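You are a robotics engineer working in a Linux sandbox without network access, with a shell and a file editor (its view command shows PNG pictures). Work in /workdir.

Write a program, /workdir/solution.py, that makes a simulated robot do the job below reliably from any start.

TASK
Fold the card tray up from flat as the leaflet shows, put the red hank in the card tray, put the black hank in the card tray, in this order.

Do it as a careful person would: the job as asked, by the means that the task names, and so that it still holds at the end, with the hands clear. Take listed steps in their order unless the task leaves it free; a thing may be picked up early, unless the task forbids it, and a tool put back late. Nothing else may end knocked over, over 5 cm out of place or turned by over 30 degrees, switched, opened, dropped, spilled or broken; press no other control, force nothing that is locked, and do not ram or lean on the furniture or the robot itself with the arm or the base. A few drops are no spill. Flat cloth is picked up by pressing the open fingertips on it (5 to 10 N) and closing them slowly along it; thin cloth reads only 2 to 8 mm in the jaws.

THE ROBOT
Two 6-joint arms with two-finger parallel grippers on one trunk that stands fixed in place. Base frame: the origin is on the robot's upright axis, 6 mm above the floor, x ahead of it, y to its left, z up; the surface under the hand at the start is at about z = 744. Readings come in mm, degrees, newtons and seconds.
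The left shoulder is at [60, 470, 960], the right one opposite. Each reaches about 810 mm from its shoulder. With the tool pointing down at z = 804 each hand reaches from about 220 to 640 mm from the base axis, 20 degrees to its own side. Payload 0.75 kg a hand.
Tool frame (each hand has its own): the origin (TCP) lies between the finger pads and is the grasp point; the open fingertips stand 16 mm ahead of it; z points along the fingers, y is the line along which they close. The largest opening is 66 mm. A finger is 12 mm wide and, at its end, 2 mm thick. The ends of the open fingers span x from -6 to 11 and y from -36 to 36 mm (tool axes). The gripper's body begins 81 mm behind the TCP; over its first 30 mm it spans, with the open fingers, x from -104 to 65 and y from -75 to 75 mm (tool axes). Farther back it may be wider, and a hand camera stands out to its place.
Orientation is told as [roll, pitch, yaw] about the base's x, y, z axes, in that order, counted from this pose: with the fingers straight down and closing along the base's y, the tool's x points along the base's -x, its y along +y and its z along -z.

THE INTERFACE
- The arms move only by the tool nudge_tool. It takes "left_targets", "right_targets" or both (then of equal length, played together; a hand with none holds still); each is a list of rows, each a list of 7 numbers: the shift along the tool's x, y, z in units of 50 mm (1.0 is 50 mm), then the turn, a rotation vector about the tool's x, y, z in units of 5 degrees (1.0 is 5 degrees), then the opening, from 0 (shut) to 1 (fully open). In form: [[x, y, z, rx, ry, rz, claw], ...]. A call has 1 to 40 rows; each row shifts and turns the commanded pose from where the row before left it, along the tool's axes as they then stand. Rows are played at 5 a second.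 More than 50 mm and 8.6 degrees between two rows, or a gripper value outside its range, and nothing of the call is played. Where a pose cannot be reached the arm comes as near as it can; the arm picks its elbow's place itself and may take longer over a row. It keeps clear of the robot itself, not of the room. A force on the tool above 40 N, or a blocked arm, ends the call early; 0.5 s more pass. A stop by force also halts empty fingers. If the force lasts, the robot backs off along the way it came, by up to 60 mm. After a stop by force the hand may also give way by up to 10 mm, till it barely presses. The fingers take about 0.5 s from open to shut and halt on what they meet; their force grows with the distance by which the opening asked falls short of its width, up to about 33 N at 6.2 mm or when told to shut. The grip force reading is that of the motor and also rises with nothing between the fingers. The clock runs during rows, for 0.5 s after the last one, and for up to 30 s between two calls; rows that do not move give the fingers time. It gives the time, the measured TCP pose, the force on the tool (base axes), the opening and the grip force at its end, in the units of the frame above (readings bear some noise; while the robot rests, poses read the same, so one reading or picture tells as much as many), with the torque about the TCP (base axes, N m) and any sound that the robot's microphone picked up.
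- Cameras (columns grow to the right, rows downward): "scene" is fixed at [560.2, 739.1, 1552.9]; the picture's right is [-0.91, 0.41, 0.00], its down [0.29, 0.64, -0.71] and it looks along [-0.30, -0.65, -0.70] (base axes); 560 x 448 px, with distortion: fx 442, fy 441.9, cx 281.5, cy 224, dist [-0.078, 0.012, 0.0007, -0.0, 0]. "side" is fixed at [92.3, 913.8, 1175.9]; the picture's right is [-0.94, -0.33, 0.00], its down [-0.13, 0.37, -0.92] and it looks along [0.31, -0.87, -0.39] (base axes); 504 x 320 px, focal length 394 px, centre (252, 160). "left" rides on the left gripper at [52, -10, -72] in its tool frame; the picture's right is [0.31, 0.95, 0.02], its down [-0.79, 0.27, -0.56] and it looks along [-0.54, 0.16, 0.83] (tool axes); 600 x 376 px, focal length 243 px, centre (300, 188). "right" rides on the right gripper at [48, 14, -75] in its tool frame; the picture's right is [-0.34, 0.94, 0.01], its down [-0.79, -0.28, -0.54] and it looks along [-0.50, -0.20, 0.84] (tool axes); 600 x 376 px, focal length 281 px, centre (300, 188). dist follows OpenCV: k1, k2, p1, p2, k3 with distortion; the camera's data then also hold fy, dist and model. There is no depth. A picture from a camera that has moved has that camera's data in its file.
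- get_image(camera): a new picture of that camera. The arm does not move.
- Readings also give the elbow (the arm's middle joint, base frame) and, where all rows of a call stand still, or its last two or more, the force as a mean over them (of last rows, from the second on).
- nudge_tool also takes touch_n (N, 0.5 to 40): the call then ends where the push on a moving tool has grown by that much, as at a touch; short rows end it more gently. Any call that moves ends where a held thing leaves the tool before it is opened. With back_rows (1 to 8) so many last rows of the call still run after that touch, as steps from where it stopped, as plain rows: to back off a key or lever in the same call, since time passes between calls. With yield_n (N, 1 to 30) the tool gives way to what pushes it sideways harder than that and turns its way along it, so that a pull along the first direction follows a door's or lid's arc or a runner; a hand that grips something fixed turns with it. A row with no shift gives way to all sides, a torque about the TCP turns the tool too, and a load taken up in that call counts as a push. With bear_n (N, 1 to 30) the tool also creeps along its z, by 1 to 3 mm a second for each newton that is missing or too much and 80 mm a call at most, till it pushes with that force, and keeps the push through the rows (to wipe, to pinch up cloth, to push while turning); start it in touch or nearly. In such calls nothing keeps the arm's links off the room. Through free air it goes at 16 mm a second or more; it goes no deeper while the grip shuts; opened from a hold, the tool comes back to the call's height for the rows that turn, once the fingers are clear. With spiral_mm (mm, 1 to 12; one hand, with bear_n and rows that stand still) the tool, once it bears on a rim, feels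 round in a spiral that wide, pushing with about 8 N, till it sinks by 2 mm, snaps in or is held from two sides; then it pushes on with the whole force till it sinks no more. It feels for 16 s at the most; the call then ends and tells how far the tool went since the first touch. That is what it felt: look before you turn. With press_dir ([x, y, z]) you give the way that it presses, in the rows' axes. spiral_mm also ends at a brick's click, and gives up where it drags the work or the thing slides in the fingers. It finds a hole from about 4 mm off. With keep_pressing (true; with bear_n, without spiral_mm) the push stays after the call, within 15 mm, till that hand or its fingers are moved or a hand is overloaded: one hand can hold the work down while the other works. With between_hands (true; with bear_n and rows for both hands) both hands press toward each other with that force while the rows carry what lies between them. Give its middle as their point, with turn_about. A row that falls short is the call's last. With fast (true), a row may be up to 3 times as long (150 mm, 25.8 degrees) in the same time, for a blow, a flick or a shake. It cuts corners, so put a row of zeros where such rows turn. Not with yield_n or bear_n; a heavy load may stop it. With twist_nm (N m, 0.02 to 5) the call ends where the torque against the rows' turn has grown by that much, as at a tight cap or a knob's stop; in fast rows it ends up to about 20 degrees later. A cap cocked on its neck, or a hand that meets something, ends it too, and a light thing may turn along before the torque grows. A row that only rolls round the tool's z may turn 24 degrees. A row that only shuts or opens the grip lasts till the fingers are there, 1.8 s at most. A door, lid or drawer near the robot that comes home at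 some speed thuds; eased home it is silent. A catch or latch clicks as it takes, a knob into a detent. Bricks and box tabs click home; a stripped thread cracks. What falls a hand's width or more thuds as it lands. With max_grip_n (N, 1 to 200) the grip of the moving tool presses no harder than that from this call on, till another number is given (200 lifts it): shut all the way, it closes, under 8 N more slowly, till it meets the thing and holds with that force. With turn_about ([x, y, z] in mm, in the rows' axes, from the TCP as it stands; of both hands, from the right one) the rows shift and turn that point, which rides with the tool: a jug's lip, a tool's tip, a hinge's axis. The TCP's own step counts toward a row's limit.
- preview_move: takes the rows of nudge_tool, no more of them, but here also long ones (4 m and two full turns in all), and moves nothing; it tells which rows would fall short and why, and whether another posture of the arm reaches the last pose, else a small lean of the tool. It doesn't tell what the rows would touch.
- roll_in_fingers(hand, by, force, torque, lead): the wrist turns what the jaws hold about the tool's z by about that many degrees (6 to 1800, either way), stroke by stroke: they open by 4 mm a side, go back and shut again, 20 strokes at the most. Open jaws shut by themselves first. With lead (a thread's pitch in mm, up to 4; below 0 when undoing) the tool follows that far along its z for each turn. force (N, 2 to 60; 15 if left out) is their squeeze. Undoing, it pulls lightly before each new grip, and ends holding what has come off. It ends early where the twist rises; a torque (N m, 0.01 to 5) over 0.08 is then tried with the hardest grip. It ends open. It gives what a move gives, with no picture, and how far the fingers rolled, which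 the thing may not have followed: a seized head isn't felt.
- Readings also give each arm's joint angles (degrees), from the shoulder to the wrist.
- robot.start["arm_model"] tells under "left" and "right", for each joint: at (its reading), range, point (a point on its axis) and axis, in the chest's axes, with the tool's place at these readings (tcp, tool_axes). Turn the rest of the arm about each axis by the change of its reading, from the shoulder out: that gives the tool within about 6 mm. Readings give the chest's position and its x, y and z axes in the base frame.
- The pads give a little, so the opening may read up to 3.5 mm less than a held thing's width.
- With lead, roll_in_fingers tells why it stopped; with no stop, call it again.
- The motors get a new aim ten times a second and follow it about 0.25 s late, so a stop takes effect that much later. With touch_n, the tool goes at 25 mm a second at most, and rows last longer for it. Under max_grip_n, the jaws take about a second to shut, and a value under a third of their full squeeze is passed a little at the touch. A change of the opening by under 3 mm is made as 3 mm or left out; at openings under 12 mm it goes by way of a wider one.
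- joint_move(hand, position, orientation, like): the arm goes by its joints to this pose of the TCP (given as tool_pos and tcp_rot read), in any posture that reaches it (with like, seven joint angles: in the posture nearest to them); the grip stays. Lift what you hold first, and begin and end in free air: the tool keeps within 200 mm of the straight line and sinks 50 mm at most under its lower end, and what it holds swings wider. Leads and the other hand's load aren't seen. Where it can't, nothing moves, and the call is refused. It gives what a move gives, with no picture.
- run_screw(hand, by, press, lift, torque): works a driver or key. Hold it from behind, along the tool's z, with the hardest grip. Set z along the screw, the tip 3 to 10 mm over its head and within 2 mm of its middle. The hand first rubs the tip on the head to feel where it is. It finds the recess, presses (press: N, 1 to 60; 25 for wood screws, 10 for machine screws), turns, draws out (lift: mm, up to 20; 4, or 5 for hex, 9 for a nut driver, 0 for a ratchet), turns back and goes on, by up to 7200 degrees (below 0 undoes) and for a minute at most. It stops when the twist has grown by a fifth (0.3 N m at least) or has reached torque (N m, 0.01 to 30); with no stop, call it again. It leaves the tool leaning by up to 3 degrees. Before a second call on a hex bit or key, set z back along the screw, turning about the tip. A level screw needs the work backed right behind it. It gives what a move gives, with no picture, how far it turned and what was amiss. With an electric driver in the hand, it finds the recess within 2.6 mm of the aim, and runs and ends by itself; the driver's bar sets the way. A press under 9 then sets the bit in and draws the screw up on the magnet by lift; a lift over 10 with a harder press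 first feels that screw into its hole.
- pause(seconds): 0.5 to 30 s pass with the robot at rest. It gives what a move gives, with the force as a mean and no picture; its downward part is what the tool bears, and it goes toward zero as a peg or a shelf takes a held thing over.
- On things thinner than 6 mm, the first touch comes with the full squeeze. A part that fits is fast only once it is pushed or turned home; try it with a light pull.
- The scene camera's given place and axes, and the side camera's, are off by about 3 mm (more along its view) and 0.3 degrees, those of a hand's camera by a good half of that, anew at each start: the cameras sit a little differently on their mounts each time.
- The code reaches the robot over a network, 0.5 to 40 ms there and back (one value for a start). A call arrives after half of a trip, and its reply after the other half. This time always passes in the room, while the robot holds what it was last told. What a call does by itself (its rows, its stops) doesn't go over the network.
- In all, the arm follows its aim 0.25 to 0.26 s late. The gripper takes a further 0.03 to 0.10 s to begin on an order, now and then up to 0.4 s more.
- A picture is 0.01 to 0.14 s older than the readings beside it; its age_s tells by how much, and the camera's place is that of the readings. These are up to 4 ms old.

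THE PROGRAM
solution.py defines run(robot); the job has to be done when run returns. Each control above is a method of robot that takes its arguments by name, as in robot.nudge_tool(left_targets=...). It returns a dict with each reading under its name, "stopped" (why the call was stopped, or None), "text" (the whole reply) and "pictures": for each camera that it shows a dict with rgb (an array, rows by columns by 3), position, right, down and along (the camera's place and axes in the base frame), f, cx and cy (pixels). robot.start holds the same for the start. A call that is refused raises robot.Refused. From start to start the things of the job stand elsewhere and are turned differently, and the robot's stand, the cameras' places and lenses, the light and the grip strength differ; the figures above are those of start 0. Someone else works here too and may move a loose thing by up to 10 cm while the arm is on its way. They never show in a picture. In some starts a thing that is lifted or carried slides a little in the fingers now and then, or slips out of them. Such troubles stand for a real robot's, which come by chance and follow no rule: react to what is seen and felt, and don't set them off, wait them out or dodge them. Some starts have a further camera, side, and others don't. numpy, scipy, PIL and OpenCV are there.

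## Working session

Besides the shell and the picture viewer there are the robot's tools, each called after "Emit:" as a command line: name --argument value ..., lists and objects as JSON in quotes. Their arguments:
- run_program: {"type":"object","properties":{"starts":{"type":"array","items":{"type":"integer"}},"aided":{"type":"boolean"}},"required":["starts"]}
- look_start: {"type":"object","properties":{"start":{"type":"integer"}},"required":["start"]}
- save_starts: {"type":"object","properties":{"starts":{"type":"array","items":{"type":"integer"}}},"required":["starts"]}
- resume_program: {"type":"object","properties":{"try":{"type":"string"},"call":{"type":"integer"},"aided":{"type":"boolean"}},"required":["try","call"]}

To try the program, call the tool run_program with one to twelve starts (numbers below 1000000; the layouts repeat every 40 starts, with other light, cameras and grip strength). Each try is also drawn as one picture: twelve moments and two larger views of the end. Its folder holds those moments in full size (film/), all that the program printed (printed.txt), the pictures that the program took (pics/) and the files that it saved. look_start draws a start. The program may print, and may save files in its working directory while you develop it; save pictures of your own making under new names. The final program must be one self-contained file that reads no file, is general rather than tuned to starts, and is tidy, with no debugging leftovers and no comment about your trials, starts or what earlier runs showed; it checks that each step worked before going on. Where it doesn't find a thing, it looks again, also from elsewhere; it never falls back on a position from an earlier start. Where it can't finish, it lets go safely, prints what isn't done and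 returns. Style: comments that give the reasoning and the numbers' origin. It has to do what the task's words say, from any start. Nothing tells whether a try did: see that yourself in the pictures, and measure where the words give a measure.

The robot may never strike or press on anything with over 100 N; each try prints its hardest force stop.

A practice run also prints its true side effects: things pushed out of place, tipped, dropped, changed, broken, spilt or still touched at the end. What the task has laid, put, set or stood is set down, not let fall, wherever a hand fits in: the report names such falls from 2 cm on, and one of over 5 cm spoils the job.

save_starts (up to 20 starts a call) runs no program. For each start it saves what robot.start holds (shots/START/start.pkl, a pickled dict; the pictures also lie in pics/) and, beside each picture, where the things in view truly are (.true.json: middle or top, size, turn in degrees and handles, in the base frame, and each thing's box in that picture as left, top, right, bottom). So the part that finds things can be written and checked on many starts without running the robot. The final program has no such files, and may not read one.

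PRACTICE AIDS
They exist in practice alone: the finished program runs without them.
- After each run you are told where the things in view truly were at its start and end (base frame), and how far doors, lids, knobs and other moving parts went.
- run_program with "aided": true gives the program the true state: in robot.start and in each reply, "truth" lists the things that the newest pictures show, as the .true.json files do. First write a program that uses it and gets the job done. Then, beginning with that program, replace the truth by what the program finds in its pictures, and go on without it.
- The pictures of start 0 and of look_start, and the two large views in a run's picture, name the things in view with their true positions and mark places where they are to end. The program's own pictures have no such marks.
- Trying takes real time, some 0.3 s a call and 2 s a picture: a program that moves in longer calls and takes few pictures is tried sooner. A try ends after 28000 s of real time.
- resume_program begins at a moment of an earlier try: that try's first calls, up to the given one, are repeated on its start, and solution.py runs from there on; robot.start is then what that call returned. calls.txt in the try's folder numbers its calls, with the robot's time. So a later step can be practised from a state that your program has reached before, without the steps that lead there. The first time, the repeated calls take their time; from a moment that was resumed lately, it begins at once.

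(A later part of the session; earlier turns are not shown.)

```bash
cd /workdir && sed -n 420,900p solution.py
```

```text
                    shadow = (eye + (corners - eye) * (eye[2] - x[3]) / (eye[2] - corners[:, 2:]))[:, :2] - x[:2]
                    cv2.fillConvexPoly(cut, np.round(shadow[:, ::-1] / cell + half).astype(np.int32), 1)
                kernel = (2.0 * cut - cv2.dilate(cut, np.ones((9, 9)))).astype(np.float32)
                fit = fit + cv2.matchTemplate(view, kernel, cv2.TM_CCORR) / abs(kernel).sum()
            if fit.max() > best[0]:
                y[:2] = MAP_CORNER + np.array(np.unravel_index(fit.argmax(), fit.shape)) * cell
                best = fit.max(), y
    return best[1]


def agreement(shots, x):
    """The area (square mm) where the model covers card in the pictures, less that where it covers table."""
    panels = folded(x)
    return sum((shot.card * shot.shape(shot.camera(x), panels)).sum()
               * (np.linalg.norm(to_tray(x, shot.position)) / shot.focal[0]) ** 2 for shot in shots)


def find_hank(shot, x, colour):
    """How much the likeliest spot in a picture looks like a hank (1 at best), its middle and its heading.

    A hank is two lobes of cord, together about 130 by 46 mm and 24 high, with a band round its waist.
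    """
    cell, half = 4, 23
    view = from_above(shot, x, np.float32(2.0 * shot.cord[colour] - 1), x[3] + 12, cell)
    if colour == 'red':  # the shadows between its strands count as cord
        view = cv2.morphologyEx(view, cv2.MORPH_CLOSE, np.ones((5, 5)))
    view = cv2.copyMakeBorder(view, *[half] * 4, cv2.BORDER_CONSTANT)
    grid = cell * (np.indices((2 * half + 1,) * 2).transpose(1, 2, 0) - half)

    def distances(middle, heading):  # from the waist, and from the spine
        along, across = abs((grid - middle) @ rot_z(heading)[:2, :2]).transpose(2, 0, 1)
        return along, np.hypot(np.maximum(along - 44, 0), across)

    def kernel(heading):
        along, out = distances(0, heading)
        lobes, around, band = (out < 19) & (along > 12), (out > 34) & (out < 46), (along < 5) & (out < 14)
        weights = lobes / lobes.sum() - around / around.sum() - 0.3 * (colour == 'black') * band / band.sum()
        return np.float32(weights / abs(weights).sum())

    fits = np.array([cv2.matchTemplate(view, kernel(heading), cv2.TM_CCORR) for heading in range(0, 180, 10)])
    turn, row, column = np.unravel_index(fits.argmax(), fits.shape)
    cord, middle, heading = view[row:row + 2 * half + 1, column:column + 2 * half + 1] > 0, 0, 10 * turn
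    for _ in range(3 if fits.max() > 0.6 else 0):  # up to 0.5 can be scored with no cord in view
        points = grid[cord & (distances(middle, heading)[1] < 30)]
        middle, axis = points.mean(0), np.linalg.eigh(np.cov(points.T))[1][:, 1]
        heading = np.degrees(np.arctan2(axis[1], axis[0]))
    return fits.max(), MAP_CORNER + cell * vec(row, column) + middle, heading


# ---------------------------------------------------------------- moving the hands

FULL_GAP = 66.0
# In free air a joint stops this far short of its command (friction), and lies this far off it (weight).
SLACK, SAG = vec(0.1, 0.75, 0.5, 0.08, 0.3, 0.27), vec(0, 0.35, -0.1, 0, 0.1, 0)
STIFFNESS = vec(68, 265, 227, 50, 70, 10) * 1000  # N mm a radian, from how far pushes deflect the joints
MOST_LEAD = vec(4, 1, 1, 2, 2, 2)  # about 8 N at the fingers
MOST_TWIST = 7400  # N mm at the waist; from about 8300 on the robot takes the arm for blocked


def jacobian(hand, q):
    return np.array([forward(hand, q + d)[0] - forward(hand, q - d)[0] for d in np.eye(6)]).T / np.radians(2)


def fingertip(finger=0, gap=0.0):
    """The end of the finger on the tool's +y (1) or -y (-1) side, or the point between them, in tool axes."""
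    return vec(3.3, finger * gap / 2, 16)


def leaning(spin, x=0.0, y=0.0):
    """Tool axes: straight down, turned by spin, then tipped so that the fingers point toward +x and +y."""
    return rot_x(y) @ rot_y(-x) @ rot_z(spin) @ DOWNWARD


def placed(tip, R, gap, finger=0):
    """The hand's pose (TCP, axes, opening) that puts a fingertip at a place."""
    return tip - R @ fingertip(finger, gap), R, gap


def shifted(pose, by):
    return pose[0] + by, pose[1], pose[2]


def joints_for(hand, pose):
    """The joint angles for a pose, or for the nearest one if it lies just out of reach."""
    p, R, _ = pose
    lacking = max(0, 1 - inverse(hand, p, R)[1])
    if lacking > 12:
        raise Failed(f'a place is out of the {hand} arm\'s reach')
    return inverse(hand, p + lacking * unit(shoulder(hand) - p + HAND * R[:, 2]), R)[0]


def lifted(pose, level):
    """The pose raised, if need be, till both fingertips are above a level."""
    p, R, gap = pose
    return shifted(pose, max(0, level - min((p + R @ fingertip(finger, gap))[2] for finger in SIGNS)) * UP)


def reachable(hand, pose, spare=15):
    """The pose drawn toward the shoulder, if need be, till some mm of reach are to spare."""
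    while inverse(hand, *pose[:2])[1] < spare:
        pose = shifted(pose, 5 * unit((shoulder(hand) - pose[0] + HAND * pose[1][:, 2]) * (1, 1, 0.1)))
    return pose


class Hands:
    """Moves the hands to true poses, making up for the joints' zero errors and friction."""

    def __init__(self, robot):
        self.robot, self.reply = robot, robot.start
        self.x = np.zeros(UNKNOWNS)
        self.command = {h: read_pose(self.reply, h) for h in SIDE}
        self.gap = {h: float(np.clip(self.reply[h + '_finger_gap'], 0, FULL_GAP)) for h in SIDE}
        self.heading = {h: np.zeros(6) for h in SIDE}  # the way that each joint last turned
        self.lead = {h: np.zeros(6) for h in SIDE}  # how far a load held each joint back in the last move
        self.clicks = 0

    def pose(self, hand):
        (p, R), q = read_pose(self.reply, hand), read_joints(self.reply, hand)
        (p0, R0), (p1, R1) = forward(hand, q), forward(hand, q + self.x[ZERO[hand]])
        return p + p1 - p0, R1 @ R0.T @ R, self.gap[hand]

    def tip(self, hand, finger=0):
        p, R, gap = self.pose(hand)
        return p + R @ fingertip(finger, gap)

    def force(self, hand):
        return np.array(self.reply[hand + '_wrist_force'], float)

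    def opening(self, hand):
        return self.reply[hand + '_finger_gap']

    def carries(self, hand):
        return self.gap[hand] == 0 and self.opening(hand) > 25

    def call(self, control, **arguments):
        self.reply = control(**arguments)
        self.clicks += sum(sounds.count('click') for sounds in re.findall('heard:.*', self.reply['text']))

    def wait(self, seconds):
        self.call(self.robot.pause, seconds=seconds)

    def rest(self, hand):
        """The command under which the hand would stay where it is, pressing on nothing."""
        q = read_joints(self.reply, hand)
        p, R = forward(hand, q + SLACK * self.heading[hand] - SAG)
        # Stops and pressing calls shift the robot's command unseen, but seldom turn it.
        if np.linalg.norm(turn_of(R.T @ self.command[hand][1])) < 2.5:
            R = self.command[hand][1]
        return read_pose(self.reply, hand)[0] + p - forward(hand, q)[0], R

    def send(self, commands, **options):
        """Play lists of commanded poses, one row each. Gives the rows played and why they ended early, or None."""
        count = len(next(iter(commands.values())))
        for start in range(0, count, 40):
            rows = {}
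            for hand, poses in commands.items():
                chain = [self.command[hand]] + poses[start:start + 40]
                rows[hand + '_targets'] = [
                    [float(v) for v in (*(b[0] - a[0]) @ a[1] / 50, *turn_of(a[1].T @ b[1]) / 5,
                                        np.clip(b[2] / FULL_GAP, 0, 1))] for a, b in zip(chain, chain[1:])]
            self.call(self.robot.nudge_tool, **rows, **options)
            short = re.search(r'row \d+.*?short by ([\d.]+) mm', self.reply['text'])  # such a row is the call's last
            stopped = self.reply['stopped'] or (short and short.group())
            row = re.search(r'row (\d+)', stopped or '')
            played = min(count, start + (int(row.group(1)) if row else 40))
            for hand, poses in commands.items():
                self.command[hand] = read_pose(self.reply, hand) if stopped else poses[played - 1][:2]
                self.gap[hand] = poses[played - 1][2]
            if stopped and re.search('passed its limit|blocked', stopped):
                raise Failed(stopped)
            if short and float(short.group(1)) > 8:
                raise Failed('an arm fell short')
            if stopped:
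                break
        return played, stopped

    def move(self, paths, step=20.0, firm=False, carrying=False, goes=8, **options):
        """Move hands through their lists of poses, by `step` mm a row at most.

        A firm move expects the load that held the last move back, and leads it by as much.
        """
        chains = {hand: [self.pose(hand)] for hand in paths}
        for goals in zip(*paths.values()):
            legs = [(chain, chain[-1], goal, turn_of(chain[-1][1].T @ goal[1]))
                    for chain, goal in zip(chains.values(), goals)]
            rows = 1 + int(max(max(np.linalg.norm(b[0] - a[0]) / step, np.linalg.norm(turn) / 5)
                               for _, a, b, turn in legs))
            for chain, a, b, turn in legs:
                chain += [(a[0] + t * (b[0] - a[0]), a[1] @ rot(t * turn), a[2] + t * (b[2] - a[2]))
                          for t in np.arange(1, rows + 1) / rows]
        commands, headings, aims = {}, {}, {}
        for hand, chain in chains.items():
            joints = [inverse(hand, *chain[0][:2])[0]] + [joints_for(hand, pose) for pose in chain[1:]]
            if not firm:
                self.command[hand], self.lead[hand] = self.rest(hand), np.zeros(6)
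            commands[hand], headings[hand] = [], [self.heading[hand]]
            for before, q, (_, _, gap) in zip(joints, joints[1:], chain[1:]):
                headings[hand].append(np.clip(headings[hand][-1] + (q - before) / 0.1, -1, 1))
                aims[hand] = q - self.x[ZERO[hand]] + self.lead[hand]
                commands[hand].append((*forward(hand, aims[hand] + SLACK * headings[hand][-1] - SAG), gap))
        played, stopped = self.send(commands, **options)
        for hand in paths:
            self.heading[hand] = headings[hand][played]
            self.lead[hand] = np.clip(aims[hand] - read_joints(self.reply, hand), -MOST_LEAD, MOST_LEAD) * (not stopped)
        slipped, short = ('held thing' in stopped, 'short by' in stopped) if stopped else (False, False)
        if slipped and carrying:
            raise Failed('it slipped out of the fingers')
        # The robot also stops when card that merely lay between the fingers leaves them, and where a row falls
        # a little short. The rest of the way is then still to be gone.
        if slipped or (short and any(chain[played + 1:] for chain in chains.values())):
            if goes == 1:
                raise Failed('an arm keeps stopping')
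            remaining = {hand: chain[played + 1:] or chain[-1:] for hand, chain in chains.items()}
            self.move(remaining, step, carrying=carrying, goes=goes - 1, **options)

    def give(self, hand):
        """The matrix of how far (mm) the command must lead the hand to push with 1 N: the joints are springs."""
        J = jacobian(hand, read_joints(self.reply, hand))
        return J / STIFFNESS @ J.T

    def shift(self, hand, by, rows, **options):
        """Shift the command, keeping whatever push it has built up."""
        p, R = self.command[hand]
        self.send({hand: [(p + by * (k + 1) / rows, R, self.gap[hand]) for k in range(rows)]}, **options)

    def open(self, hand, gap):
        """Only the fingers move, with their full force."""
        self.gap[hand] = min(gap, FULL_GAP)
        self.shift(hand, 0 * UP, 3, max_grip_n=200)

    def release(self, hand, gap):
        """Open the fingers, but first set down what they have lifted: its fall would jolt the other hand."""
        for _ in range(3):
            if self.force(hand)[2] < -5:
                self.shift(hand, -3 * UP, 3)
        self.open(hand, gap)

    def bear(self, hand, force, way, by, rows, **options):
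        """Shift while the robot keeps up a force, its command creeping along `way`."""
        self.shift(hand, by, rows, bear_n=float(np.clip(force @ unit(way), 1, 30)),
                   press_dir=[float(v) for v in unit(way) @ self.command[hand][1]], **options)

    def across(self, hand):
        """The way that the waist moves the hand. The arm is softest, and its force reading truest, that way."""
        return unit(np.cross(UP, self.tip(hand) - shoulder(hand)))

    def sideways(self, hand, force):
        """The shift that brings the waist's share of the push to that of `force`."""
        way = self.across(hand)
        return self.give(hand) @ way * ((force + self.force(hand)) @ way)

    def ease(self, hand):
        """Take the push out of a hand's command."""
        for least in (7, 11, 11):  # friction alone reads as up to 8 N
            if np.linalg.norm(self.force(hand)) > least:
                self.shift(hand, self.give(hand) @ self.force(hand) * 0.8, 5)

    def travel(self, goals, level, **options):
        """Straight up to a level, then to above the goals, with each joint turning evenly."""
        paths = {}
        for hand, goal in goals.items():
            if np.linalg.norm(self.force(hand)) > 9:
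                self.ease(hand)
            start = reachable(hand, lifted(self.pose(hand), level), 6)
            q0, q1 = joints_for(hand, start), joints_for(hand, lifted(goal, level))
            paths[hand] = [start] + [lifted((*forward(hand, q0 + t * (q1 - q0)), goal[2]), level)
                                     for t in np.linspace(0.2, 1, 5)]
        self.move(paths, 30, **options)


# ---------------------------------------------------------------- looking

GOOD_FIT = 0.75  # the share of the outline that has to match
LIKE_A_HANK = 0.62  # hanks score 0.7 to 1, other things seldom over 0.6


class Eyes(Hands):
    """Keeps x, the estimate of tray, cameras and arms, up to date."""

    def __init__(self, robot):
        super().__init__(robot)
        self.palettes = {}
        pictures = robot.start['pictures']
        self.fixed = {name: np.array(pictures[name]['position']) for name in ('scene', 'side') if name in pictures}
        for name, picture in pictures.items():
            Shot(name, picture, robot.start, self.palettes)
        self.x[PLACE + TABLE + SIZE] = 400, 0, 0, 747, 215, 145, 57
        self.drift = np.zeros(UNKNOWNS)  # how far each unknown may change between two looks
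        self.drift[PLACE] = 30, 30, 10
        self.unsure = []  # creases that a hand has worked since the last look
        self.hanks = {}
        self.footprint = None

    def shoot(self, *names):
        return [Shot(name, self.robot.get_image(camera=name)['pictures'][name], self.reply, self.palettes)
                for name in names]

    def level(self):
        """The height at which the fingertips clear the tray."""
        height = self.x[SIZE[2]] * (2 if set(self.unsure) & set(OUTER.values()) else 1)
        return max(self.x[3] + height, corner_table(folded(self.x))[0][:, 2].max()) + 20

    def park(self, *hands):
        """High over the table, where the arm hides the least of it from the fixed cameras."""
        table = np.mgrid[250:601:50, -300:301:50, 747:748].reshape(3, -1).T

        def hidden(hand, pose):
            q = joints_for(hand, pose)
            elbow = shoulder(hand) + rot_z(-SIDE[hand] * q[0]) @ rot_y(q[1]) @ UPPER_ARM
            joints = [shoulder(hand), elbow, pose[0] + HAND * UP, pose[0]]
            arm = np.linspace(joints[:-1], joints[1:], 4).reshape(-1, 3)
            return sum((np.linalg.norm(np.cross(unit(table - eye)[:, None], arm - eye), axis=-1) < 65).any(1).mean() / k
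                       for k, eye in enumerate(self.fixed.values(), 1))

        self.travel({hand: min(((vec(x, SIDE[hand] * y, 1030), leaning(-30 * SIDE[hand]), FULL_GAP)
                                for x, y in ((300, 430), (150, 230), (420, 430), (270, 600))),
                               key=lambda pose: hidden(hand, pose)) for hand in hands or SIDE}, self.x[3] + 140)

    def survey(self):
        """Find the blank, and calibrate cameras and arms on its outline."""
        spread = np.zeros(UNKNOWNS)
        spread[PLACE + TABLE + SIZE] = 50, 50, 20, 8, 20, 12, 5
        for name in self.fixed:  # the errors of mounts and joints are as the robot's description gives them
            spread[MOUNT[name]] = 3, 3, 6, 0.35, 0.35, 0.35
        self.park()
        shots = self.shoot(*self.fixed)
        guess = find_tray(shots, self.x, np.arange(-88, 90, 4) - self.x[2], (0.92, 1, 1.08))
        matchers = [(match_outline, shot) for shot in shots]
        x = refine(guess, guess, spread, matchers, (10, 6, 3))[0]
        for hand, end in SIDE.items():
            # Views that differ in every joint tell the joints' errors apart.
            for spin, lean_x, lean_y, aim, height in ((90, 10, 10, (-30, 150), 130), (135, 5, 25, (20, 80), 130),
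                                                      (90, 5, 42, (0, 90), 100), (90, 0, 20, (-30, -20), 110),
                                                      (45, 15, 25, (0, 20), 170), (0, 10, 15, (-90, 30), 130)):
                R = leaning(-end * spin, lean_x, -end * lean_y)
                tip = to_base(x, aim[0], end * aim[1], 0) + R[:, 2] * height / R[2, 2]
                tip[:2] = np.clip(tip[:2], (290, -400), (400, 400))
                self.travel({hand: reachable(hand, placed(tip, R, FULL_GAP))}, x[3] + 80)
                matchers.append((match_outline, *self.shoot(hand)))
            matchers += [(match_fingers, shot) for _, shot in matchers[-2:]]
            spread[MOUNT[hand] + ZERO[hand]] = 1.5, 2, 2.5, 0.17, 0.17, 0.17, 1.5, 0.6, 0.6, 3, 2, 2
            self.park(hand)
        shots = self.shoot(*self.fixed)
        if refine(x, x, self.drift / 100, [(match_outline, shot) for shot in shots], (2,))[1] < GOOD_FIT:
            raise Failed('the blank was not found, or it was moved meanwhile')
        x, fit = refine(x, guess, spread, matchers, (40, 25, 15, 8, 5, 3, 3))
        if fit < GOOD_FIT:
            raise Failed('the pictures of the blank do not agree')
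        self.x, self.footprint = x, corner_table(folded(x))[0][:, :2]
        for colour in ('red', 'black'):
            self.spot(colour, [shot for match, shot in matchers if match is match_outline])

    def expect(self, crease, angle):
        """A hand works this crease: the next look tries all its angles, and favours this one."""
        self.x[crease], self.drift[crease] = angle, 4
        self.unsure.append(crease)

    def doubt(self):
        """The next look tries all angles of every crease that has been worked and is not locked."""
        self.unsure = [crease for crease in CREASES if self.drift[crease]]

    def look(self):
        """Find the tray's place and its creases' angles anew. Gives how far it has moved."""
        # A hank in the fingers fills that hand's picture.
        shots = self.shoot(*self.fixed, *(hand for hand in SIDE if not self.carries(hand)))
        x, fit = self.fitted(shots, self.x)
        if fit < GOOD_FIT:
            self.doubt()
            found = find_tray(shots[:len(self.fixed)], self.x, range(-48, 49, 4))
            x, fit = max(self.fitted(shots, self.x), self.fitted(shots, found), key=lambda result: result[1])
        if fit < GOOD_FIT - 0.15:
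            raise Failed('the tray could not be made out')
        moved = np.linalg.norm((x - self.x)[PLACE] * (1, 1, 2))
        self.x, self.unsure = x, []
        return moved

    def fitted(self, shots, x):
        matchers, expected = [(match_outline, shot) for shot in shots], x
        x = refine(x, x, self.drift * (np.arange(UNKNOWNS) < 3), matchers, (14, 7))[0]
        for crease in sorted(set(self.unsure)) * min(2, len(set(self.unsure))):
            angles = np.arange(-34 if crease in EAR.values() else -10, 87, 4)  # only ears have room to bend backward
            guesses = np.tile(x, (len(angles), 1))
            guesses[:, crease] = angles
            x = max(guesses, key=lambda guess: agreement(shots, guess) - 10 * abs(guess - expected)[crease])
        x, fit = refine(x, x, self.drift, matchers, (9, 5, 4))
        x[CREASES] = np.minimum(x[CREASES], 89)  # no crease rests beyond a right angle
        return x, fit

    def spot(self, colour, shots):
        """Note where a hank lies, by the best of the pictures that agree. Tells whether it was seen."""
        found = [hank for hank in (find_hank(shot, self.x, colour) for shot in shots) if hank[0] > LIKE_A_HANK]
        if found:
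            self.hanks[colour] = max(found, key=lambda hank: hank[0] + sum(
                fit - LIKE_A_HANK for fit, middle, _ in found if np.linalg.norm(middle - hank[1]) < 40))[1:]
        return bool(found)

    def take_stock(self):
        """After a mishap: look at everything anew, with the arms out of the way."""
        self.park()
        self.doubt()
        self.look()
        shots = self.shoot(*self.fixed)
        for colour in self.hanks:
            self.spot(colour, shots)

    def look_over(self, place):
        """A picture from high over a place, by the nearer hand."""
        end = 1 if place[1] > 0 else -1
        self.park(HAND_AT[-end])
        self.travel({HAND_AT[end]: overlooking(self.x, end, place)}, self.level())
        return self.shoot(HAND_AT[end])

    def seek(self, colour):
        """Find a hank: where it is thought to be, else in the tray or on any part of the table."""
        known = [self.hanks[colour][0]] if colour in self.hanks else []
        table = [vec(x, end * y) for end in SIGNS for x, y in ((330, 250), (520, 300), (430, 520))]
        for place in known + [self.x[:2]] + table:
            if self.spot(colour, self.look_over(place) + self.shoot(*self.fixed)):
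                seen = self.hanks[colour][0]  # what looks like it from afar is looked at again from right above
                if np.linalg.norm(seen - place) < 40 or self.spot(colour, self.look_over(seen)):
                    return
        raise Failed(f'the {colour} hank is nowhere to be seen')


# ---------------------------------------------------------------- where the hands go
# `end` also names the hand on that side. Each hand leans toward its own shoulder, for reach and to leave the
# other one room. A finger flares by 19 degrees along the tool's x and by 25 on its outer face.

def on_tray(x, tip, R, gap=0.0, finger=0):
    return placed(to_base(x, tip), rot_z(x[2]) @ R, gap, finger)


def outward(side, angle):
    """The way from a long wall's crease to its free edge (tray axes)."""
    return vec(side * cos(angle), 0, sin(angle))


def standing_by(x, end):
    tip = vec(np.clip(x[0] - 40, 320, 400), x[1] + end * 200, x[3] + 120)
    return placed(tip, leaning(0, 0, -end * 25), FULL_GAP)


def holding(x, end, across, along, lean=25):
    """The shut fingers on the card. If the tray's end points far from the shoulder, the hand leans that way less."""
    swing = np.interp(-end * x[2], (15, 35), (0, 40))
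    return on_tray(x, (across, along, 6), rot_z(end * swing) @ leaning(0, 0, -end * lean))


def prising(x, end, side, along, off=0.0, up=0.0):
    """The outer finger's lowest corner at the foot of a long wall's edge; the other finger is 14 mm up."""
    _, width, height = x[SIZE]
    R = leaning(-end * 90, -12 * side, -end * 26)
    tip = side * (width / 2 + height * cos(x[WALL[side]]) + off), along, up + 4.8 * abs(R[2, 0])
    return on_tray(x, tip, R, FULL_GAP, end * side)


def sweeping(x, end, side, along, angle, off=0.0):
    """The outer finger behind a long wall, reaching far enough past its edge for the wall to lag a little."""
    _, width, height = x[SIZE]
    edge = vec(side * (width / 2 + off), along, CARD / 2) + height * outward(side, angle)
    past = np.interp(angle, (20, 35, 70, 95), (14, 19, 19, 13))
    tip = edge - past * outward(side, max(angle, 78)) + CARD / 2 * outward(side, angle - 90)
    gap = np.interp(angle, (30, 60), (FULL_GAP, 50))
    return on_tray(x, tip, leaning(-end * 90, -5 * side, -end * 22), gap, end * side)


def pinching(x, end, side, gap=0.0, depth=25.0, roll=0.0):
    """The fingers astride a standing long wall, with the tray rolled up about its opposite edge."""
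    _, width, height = x[SIZE]
    tilt, rolled, pivot = rot_y(side * (90 - x[WALL[side]])), rot_y(-side * roll), vec(-side * width / 2, 0, 0)
    tip = vec(side * width / 2, end * 35, CARD / 2) + tilt @ UP * (height - depth)
    return on_tray(x, pivot + rolled @ (tip - pivot), rolled @ tilt @ leaning(-end * 90, 0, -end * 20), gap)


def straddling(x, end, side, angle, gap, up=14.0):
    """The fingers astride an ear, far enough out that their flare clears the long wall."""
    length, width, _ = x[SIZE]
    tilt = rot_y(side * np.interp(angle, (0, 45, 120), (7, 6, 0)))
    tip = tilt @ vec(-side * sin(angle) * 0.35 * width, end * cos(angle) * 0.35 * width, up)
    return on_tray(x, vec(side * width / 2, end * (length / 2 - PLY), 0) + tip,
                   tilt @ leaning(side * end * (max(angle, 0) - 90)), gap)  # the wrist turns no farther back
```

```bash
cd /workdir && sed -n 900,1300p solution.py
```

```text
                   tilt @ leaning(side * end * (max(angle, 0) - 90)), gap)  # the wrist turns no farther back


def ear_entry(x, end, side):
    """The angle at which the open fingers go down over an ear. They span one that is bent back by 12 degrees."""
    angle = x[EAR[side, end]]
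    return angle - np.clip(angle, -12, 0)


def wedging(x, end, side, under, angle):
    """The lower finger's tip under an end flap, `under` mm in from its hem."""
    length, _, height = x[SIZE]
    radius = 2 * height + PLY - under
    tip = side * np.interp(angle, (10, 50), (45, 30)), end * (length / 2 + radius * cos(angle)), radius * sin(angle)
    return on_tray(x, tip, leaning(0, 0, -end * 45), FULL_GAP, end)


def righting(x, end, side, off):
    """The outer finger beside a standing long wall."""
    _, width, height = x[SIZE]
    tip = side * (width / 2 + CARD / 2 + off), end * 45, height - 12
    return on_tray(x, tip, leaning(end * 90, 0, -end * 15), 30, -end * side)


TUCK_AT = 10  # across the tray; the holding hand is off the middle the other way, so that the grippers pass


def tucking(x, end, outer, bent, along=42.0, pinched=False, off=0.0):
    """The leading finger on an inner wall, `along` mm from its crease, with that wall `bent` from upright.

    When pinched, the trailing finger backs the outer wall, which sets the lean and the opening.
    """
    length, _, height = x[SIZE]

    def way(angle):  # in from the end's crease, and up
        return vec(-cos(angle), sin(angle))

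    lead = (vec(0, CARD / 2) + height * way(outer) + 2 * PLY * way((outer + 90 + bent) / 2)
            + along * way(90 + bent) + 2 * way(bent))
    span = lead - min(height - 14, lead[1]) * way(outer) - CARD / 2 * way(outer - 90) if pinched else 60 * way(150)
    R = leaning(0, 0, -end * np.degrees(np.arctan2(span[1], span[0])))
    return on_tray(x, (TUCK_AT, end * (length / 2 + off - lead[0]), lead[1]), R, np.linalg.norm(span), -end)


def squeezing(x, end, up, gap, off=0.0):
    """The fingers astride a doubled end wall, the trailing one against its outside."""
    return on_tray(x, (TUCK_AT, end * (x[SIZE[0]] / 2 + off - max(PLY, (gap - CARD) / 2)), up), DOWNWARD, gap)


def seating(x, end, up):
    """The shut fingers on top of a doubled end wall."""
    length, _, height = x[SIZE]
    return on_tray(x, (TUCK_AT, end * (length / 2 - 5), height + up), leaning(-end * 90, 0, -end * 5))


def floor_hold(x, end):
    """Where a hand holds the floor as near its own end as its flare allows: across, along, lean."""
    length, width, height = x[SIZE]
    return 40 - width / 2, end * (length / 2 - 13 - 0.87 * height), 20


def flap_hold(x, end):
    return 0, end * (x[SIZE[0]] / 2 + 35), 20


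def laying(x, end, side, gap):
    """A hank beside a long wall. Leaning toward that wall lets the finger's outer face go down along it."""
    across = side * min(gap / 2 + 14, x[SIZE[1]] / 2 - gap / 2 - 13)  # the other finger needs 20 mm between the hanks
    return on_tray(x, (across, 0, 10), leaning(-end * 90, side * 17, -end * 8), gap)


def overlooking(x, end, place):
    """The hand's camera looks outward past the fingers, and has a hank at this place wholly in view."""
    hand = HAND_AT[end]
    way = unit(place - shoulder(hand)[:2])
    R = leaning(np.degrees(np.arctan2(way[1], way[0])))
    return reachable(hand, placed(vec(*place - 75 * way, x[3] + 200), R, FULL_GAP))


def grasping(x, end, hank, spin, lean):
    """The open fingers on either side of a hank's waist, leaning toward the shoulder."""
    middle, heading = hank
    R = leaning(heading + spin, *lean * unit(middle - shoulder(HAND_AT[end])[:2]))
    return lifted(placed(vec(*middle, x[3]), R, FULL_GAP), x[3] + 5)


# ---------------------------------------------------------------- finding room
# A step's needs are the hands' poses at its extremes, as (end, pose), and points that the card will pass, as
# (None, points). The shoulders are so far apart, and the robot's platform so near, that the tray often has to
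# be drawn to another place for a step.

BEST_PLACE = vec(390, 0, 0)  # both arms reach all of the tray there
OUTMOST = 70  # farther from a long wall's middle, the flare of a finger that sweeps it would meet the ear


def wall_needs(x, side, end, along):
    """Prising `along` mm from the middle, toward the working hand. Flat ears may reach under the platform."""
    ears = np.concatenate([folded(x)[EAR[side, each]][0] for each in SIGNS]) + 40 * UP
    swept = end * min(along, OUTMOST)
    return [(-end, holding(x, -end, -25 * side, end * (along - 32))), (end, prising(x, end, side, end * along, 14)),
            (end, sweeping(x, end, side, swept, 25, 10)), (end, sweeping(x, end, side, swept, 140)), (None, ears)]


def ear_needs(x, end):
    turns = [(side, angle) for side in SIGNS for angle in (min(0, ear_entry(x, end, side)), 145)]
    return [(-end, holding(x, -end, *flap_hold(x, -end)))] + [(end, straddling(x, end, *turn, 40)) for turn in turns]


def flap_needs(x, end, side):
    return [(-end, pinching(x, -end, side, 44)), (end, wedging(x, end, side, -15, 4)),
            (end, wedging(x, end, side, 22, 90))]


def tuck_needs(x, end):
    return [(-end, holding(x, -end, *floor_hold(x, -end))), (end, tucking(x, end, 45, -50, off=34)),
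            (end, squeezing(x, end, 20, 30))] + [(end, righting(x, end, side, 15)) for side in SIGNS]


def hank_needs(x, end, side):
    """A finger needs 35 mm between the tray and a hank that is to be picked up."""
    corners = np.array([(1, 1, 0), (1, -1, 0), (-1, -1, 0), (-1, 1, 0)]) * (x[SIZE][[1, 0, 2]] / 2 + 35) + x[3] * UP
    return [(end, laying(x, end, side, 48)), (None, np.linspace(corners, np.roll(corners, 1, 0), 7).reshape(-1, 3))]


def reach_needs(x):
    return [need for end in SIGNS for need in ear_needs(x, end) + tuck_needs(x, end)]


def stacked(places):
    turns = Rotation.from_euler('z', places[:, 2:], degrees=True).as_matrix()
    return turns, places * (1, 1, 0)


def off_hanks(points, hanks):
    """How far points are from the nearest hank, seen from above. A hank is about 130 by 48 mm."""
    distance = np.full(points.shape[:-1], 1e3)
    for middle, angle in hanks:
        d, axis = points[..., :2] - middle, vec(cos(angle), sin(angle))
        distance = np.minimum(distance, np.linalg.norm(d - np.clip(d @ axis, -42, 42)[..., None] * axis, axis=-1) - 25)
    return distance


def hand_points(p, R, gap):
    """The corners of fingertip, finger, rail and the cameras on either side of the wrist."""
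    half = np.array([(3, gap / 2 + 3, 16), (20, gap / 2 + 17, -18), (-16, gap / 2 + 17, -18), (30, gap / 2 + 29, -54),
                     (-30, gap / 2 + 29, -54), (20, 75, -81), (-20, 75, -81), (20, 75, -110), (-20, 75, -110),
                     (80, 25, -65), (80, 25, -110), (-104, 25, -96), (-104, 25, -140)])
    return np.r_[half, half * (1, -1, 1)] @ R.T + p


def room(x, needs, places, hanks):
    """The least clearance (mm) that a step would have, for each of the tray's places."""
    origin = x.copy()
    origin[PLACE] = 0
    turns, shifts = stacked(places)
    clearances = []
    for end, need in needs(origin):
        points = (hand_points(*need) if end else need) @ turns.transpose(0, 2, 1) + shifts[:, None]
        clearances.append(np.maximum(points[..., 0] - PLATFORM_FRONT, points[..., 2] - PLATFORM_TOP).min(1) - 5)
        clearances.append(np.maximum(off_hanks(points, hanks), 3 * (points[..., 2] - x[3] - 28)).min(1))
        if end:  # the hand also hovers over the pose
            clearances += [to_spare(HAND_AT[end], turns @ need[0] + shifts + up * UP, turns @ need[1]) - less
                           for up, less in ((0, 0), (50, 6))]
    return np.min(clearances, 0)


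def free_places(x, footprint, hanks):
    """Places for the tray, its present one first, and a cost for each in the units of `room`.

    The table is sure to be there only between where the blank and the hanks lay, and toward the leaflet behind
    them. The floor stays within that, and it costs much to go nearer to the leaflet than the blank did.
    """
    steps = np.meshgrid(np.arange(-120, 121, 8), np.arange(-168, 169, 14), np.arange(-40, 41, 4))
    places = x[PLACE] + np.r_[np.zeros((1, 3)), np.stack(steps, -1).reshape(-1, 3)]
    origin = x.copy()
    origin[PLACE] = 0
    turns, shifts = stacked(places)
    corners = (corner_table(folded(origin))[0] @ turns.transpose(0, 2, 1) + shifts[:, None])[..., :2]

    def beyond(points, known, angles):
        ways = np.array([cos(angles), sin(angles)])
        return ((points @ ways).max(1) - (known @ ways).max(0)).max(1)

    behind = beyond(corners, footprint, np.arange(-40, 41, 10))
    table = np.vstack([footprint, footprint + (50, 0)] + [middle for middle, _ in hanks])
    overhang = beyond(corners[:, :4], table, np.arange(0, 360, 2))
    edges = np.concatenate([corners, (corners + np.roll(corners, 1, 1)) / 2], 1)
    free = (overhang < -5) & (behind < 70) & (off_hanks(edges, hanks).min(1) > 10)
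    free &= corners[..., 0].min(1) > PLATFORM_FRONT + 5
    free[0] = True
    cost = 0.15 * np.maximum(behind - 20, 0) + 0.03 * np.linalg.norm((places - BEST_PLACE) * (1, 1, 3), axis=1)
    return places[free], cost[free]


# ---------------------------------------------------------------- folding
# A crease that is held for some seconds keeps about 0.6 of its angle, and none goes past 140 degrees. So walls
# and ears are overbent to 140 and then stand at nearly 85 by themselves.

WALL_UP, EAR_IN, FLAP_UP, END_SHUT = 68, 58, 28, 76  # the least angles at which the next step works
HOLD_FORCE = 22  # with it the tray withstands a push of about 11 N


class Folder(Eyes):
    """Folds the tray as the leaflet shows: long walls, ears, end flaps up, end flaps over and in."""

    def __init__(self, robot):
        super().__init__(robot)
        self.locked = set()  # the ends whose tabs have clicked home
        self.seated = Counter()  # how often each end has been pressed down
        self.in_vain = Counter()  # how often a hand has failed to lift a long wall, by (side, end)

    def go(self, end, pose, rows, step, **options):
        """Move a hand through the poses that a pose function gives for each row of arguments."""
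        self.move({HAND_AT[end]: [pose(self.x, end, *row) for row in rows]}, step, **options)

    def stand_by(self, *ends):
        self.travel({HAND_AT[end]: standing_by(self.x, end) for end in ends}, self.level())

    def approach(self, end, pose, *row):
        """Hover over a pose and look from there: someone may have moved the tray meanwhile."""
        self.travel({HAND_AT[end]: pose(self.x, end, *row)}, self.level())
        if self.look() > 25:
            raise Failed('the tray has moved')

    def make_room(self, needs, options):
        """Choose how to do a step, the earlier option the rather, and draw the tray to where there is room for it."""
        hanks = list(self.hanks.values())
        places, cost = free_places(self.x, self.footprint, hanks)
        grips = [(end, side) for side in SIGNS for end in SIGNS if self.x[WALL[side]] > WALL_UP]

        def worth(needs):  # 4 mm of room are needed, and up to 15 are welcome
            mm = room(self.x, needs, places, hanks)
            return np.minimum(mm - 4, 0) + 0.2 * np.minimum(mm, 15)

        ways = np.array([worth(lambda x: needs(x, *option)) - 0.1 * k for k, option in enumerate(options)])
        best = 0
        if grips:
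            handles = np.array([worth(lambda x: [(end, pinching(x, end, side, 44))]) for end, side in grips])
            handles = np.minimum(handles, handles[:, :1])
            score = ways.max(0) + 0.25 * worth(reach_needs) * (len(self.locked) < 2) - cost
            score[1:] += np.minimum(handles.max(0), 0)[1:] - 3
            best = score.argmax()
            if best:
                self.draw(*grips[handles[:, best].argmax()], places[best])
        return options[ways[:, best].argmax()]

    def pinch(self, end, side):
        self.go(end, pinching, [(side, 44, -15), (side, 44, 10), (side, 20)] + [(side, 0)] * 4, 10)
        if not 0.8 < self.opening(HAND_AT[end]) < 6:
            raise Failed('the long wall is not between the fingers')

    def unpinch(self, end, side):
        self.ease(HAND_AT[end])
        self.go(end, pinching, [(side, 30), (side, 30), (side, 40, -20)], 10)

    def draw(self, end, side, place):
        """Draw the tray over the table by a standing wall."""
        self.stand_by(-end)
        self.approach(end, pinching, side, 44)
        self.pinch(end, side)
        self.x[PLACE] = place
        self.go(end, pinching, [(side, 0)], 8)
        self.unpinch(end, side)
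        self.stand_by(end)
        self.look()

    def holds(self, hand):
        return hand + '_still pressing with' in self.reply and self.force(hand)[2] > HOLD_FORCE / 2

    def hold(self, end, across, along, lean=25, brace=0.0):
        """Press the card down with shut fingers, and lean against a coming push with `brace` N across the tray."""
        hand = HAND_AT[end]
        if self.holds(hand) and np.linalg.norm(to_tray(self.x, self.tip(hand)) - (across, along, 0)) < 20:
            return
        if end * (along - to_tray(self.x, self.tip(HAND_AT[-end]))[1]) < 130 or self.holds(HAND_AT[-end]):
            self.stand_by(-end)
        self.approach(end, holding, across, along, lean)
        self.go(end, holding, [(across, along, lean)], 12)
        way = self.give(hand) @ -UP
        self.bear(hand, -HOLD_FORCE * UP, way, 0 * UP, 8)
        self.bear(hand, -HOLD_FORCE * UP, way, self.sideways(hand, rot_z(self.x[2])[:, 0] * brace), 8,
                  keep_pressing=True)
        if not self.holds(hand) or to_tray(self.x, self.tip(hand))[2] > 12:
            raise Failed('the tray is not held down')

    def most_push(self, end, along):
        """The hardest push (N) across the tray that a hand can give, `along` mm from the middle toward it."""
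        return MOST_TWIST / max(1, abs(end * to_tray(self.x, shoulder(HAND_AT[end]))[1] - along))

    def raise_wall(self, *sides):
        def drawbacks(side, end, along):  # a push straight along the arm slips most often
            way = unit((prising(self.x, end, side, end * along)[0] - shoulder(HAND_AT[end]))[:2])
            lacking = max(0, 16 - self.most_push(end, along))
            return self.in_vain[side, end], abs(way @ rot_z(self.x[2])[:2, 0]) > 0.9, lacking

        places = [45, OUTMOST, 15, -15, -45, -75]
        if any(self.in_vain.values()):  # next to the ear the arm pushes hardest, but may catch the ear instead
            places.append(self.x[SIZE[0]] / 2 - 20)
        options = [(side, end, along) for side in sides for along in places for end in SIGNS]
        side, end, along = self.make_room(wall_needs, sorted(options, key=lambda option: drawbacks(*option)))
        for push in (14, 14, 16, 18, 18, None):
            if self.x[WALL[side]] < 20 or self.unsure:
                self.hold(-end, -25 * side, end * (along - 32), brace=7 * side)
                self.approach(end, prising, side, end * along, 14)
            if self.x[WALL[side]] >= 20:  # a fingertip fits behind the edge
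                break
            if not push:
                self.in_vain[side, end] += self.x[WALL[side]] < 6
                raise Failed('the edge of the long wall would not lift')
            self.prise(end, side, end * along, min(push, self.most_push(end, along)))
        along = min(along, OUTMOST)
        self.hold(-end, -10 * side, end * (along - 80), brace=3 * side)
        self.sweep(end, side, end * along)
        self.stand_by(end)
        self.look()

    def prise(self, end, side, along, push):
        """Lift a wall's edge by friction: push it toward its crease, and carry it up along its arc.

        A finger cannot get under card that lies flat. The first lift breaks the stiff crease; the wall then
        rests at some degrees, and the next lift has a better hold and goes higher.
        """
        hand, finger, height, start = HAND_AT[end], end * side, self.x[SIZE[2]], max(0, self.x[WALL[side]])
        push, goal = (push, 24) if start < 4 else (push / 2, 50)

        def way(angle):
            return rot_z(self.x[2]) @ outward(side, angle)

        def press(angle, by):
            # The waist's share of the push is set by its lead; the robot keeps up the share along the arm.
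            force = 3.5 * way(angle + 90) - push * way(angle)  # some 3.5 N bend the crease
            by, radial = by + self.sideways(hand, force), np.cross(self.across(hand), UP)
            if abs(force @ radial) > 0.3 * push:
                self.bear(hand, 0.85 * force, radial * (force @ radial), by, 5)
            else:
                self.shift(hand, by, 5)

        self.go(end, prising, [(side, along, 14, 8)], 12)
        self.go(end, prising, [(side, along, 7, 3)], 4)
        self.go(end, prising, [(side, along, 2, 1), (side, along, 0, -1)], 3)
        edge = self.tip(hand, finger)
        self.expect(WALL[side], start)
        self.shift(hand, self.give(hand) @ (-2 * UP - 3 * way(0)), 4)
        self.shift(hand, self.sideways(hand, -0.7 * push * way(0)), 6)
        press(0, 0 * UP)
        crease, angle = self.tip(hand, finger) - height * way(start), start
        for _ in range(18 if (edge - self.tip(hand, finger)) @ way(0) < 18 else 0):
            press(angle + 3, (5 if angle < 20 else 8) * way(angle + 93))
            arm = self.tip(hand, finger) - crease
            angle = np.degrees(np.arctan2(arm[2], arm @ way(0)))
            if arm @ way(angle) < 0.8 * height or self.force(hand)[2] < -12:  # slipped over the edge, or caught
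                break
            if angle > goal:
                self.wait(4)
                self.expect(WALL[side], 0.55 * angle)
                self.shift(hand, self.sideways(hand, 0 * UP) + 12 * way(0) - 5 * UP, 12)
                break
        self.move({hand: [shifted(self.pose(hand), 12 * way(angle) + 5 * UP)]}, 5)

    def sweep(self, end, side, along):
        """Overbend a long wall whose edge is off the table."""
        hand, start = HAND_AT[end], min(self.x[WALL[side]], 80)
        self.approach(end, sweeping, side, along, start, 10)
        self.go(end, sweeping, [(side, along, start, 10)], 12)
        self.go(end, sweeping, [(side, along, start), (side, along, start + 12)], 6)
        self.expect(WALL[side], 83)
        for ear in (EAR[side, -1], EAR[side, 1]):
            self.x[ear], self.drift[ear] = -8, 4  # they meet the flaps, and are bent back a little
        for angle in (*np.arange(start + 26, 110, 17), 120, 135, 141, 142):
            self.go(end, sweeping, [(side, along, angle)], 5, firm=True)
        # A last push straight down does not drag the tray. Much more than 13 N would splay the ears.
        self.shift(hand, self.give(hand) @ -UP * np.clip(13 - self.force(hand)[2], 0, 4.5), 5)
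        self.wait(8)
        self.go(end, sweeping, [(side, along, 110), (side, along, 80, 8)], 8)

    def turn_ear(self, end, side):
        """Turn an ear in between the fingers. Merely pushed, it would fold its wall instead."""
        hand, height = HAND_AT[end], self.x[SIZE[2]]
        self.make_room(ear_needs, [(end,)])
        self.hold(-end, *flap_hold(self.x, -end))
        start = ear_entry(self.x, end, side)
        self.approach(end, straddling, side, start, 48)
        self.expect(EAR[side, end], start)
        self.go(end, straddling, [(side, start, 48, height + 15), (side, start, 48, height - 10), (side, start, 20)]
                + [(side, angle, 6) for angle in start + np.arange(0, 46, 15)], 10)
        self.go(end, straddling, [(side, angle, 6) for angle in np.linspace(start + 45, 120, 6)[1:]], 10)
        self.go(end, straddling, [(side, 135, 6)], 8)
        self.go(end, straddling, [(side, 142, 0)] * 3, 8)
        if self.opening(hand) > 0.8:
            self.expect(EAR[side, end], 82)
            self.wait(5)
        self.go(end, straddling, [(side, 140, 14), (side, 135, 14), (side, 120, 18), (side, 100, 24), (side, 85, 30),
                                  (side, 85, 30, height + 25), (side, 85, FULL_GAP, height + 50)], 12)
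        self.look()

    def raise_flap(self, end):
        """One hand rolls the tray up by a long wall, so that a finger of the other gets under the flap's hem."""
        hand, other = HAND_AT[end], HAND_AT[-end]
        side = self.make_room(flap_needs, [(end, side) for side in SIGNS])[1]
        self.travel({hand: wedging(self.x, end, side, -15, 4)}, self.level())
        self.approach(-end, pinching, side, 44)
```

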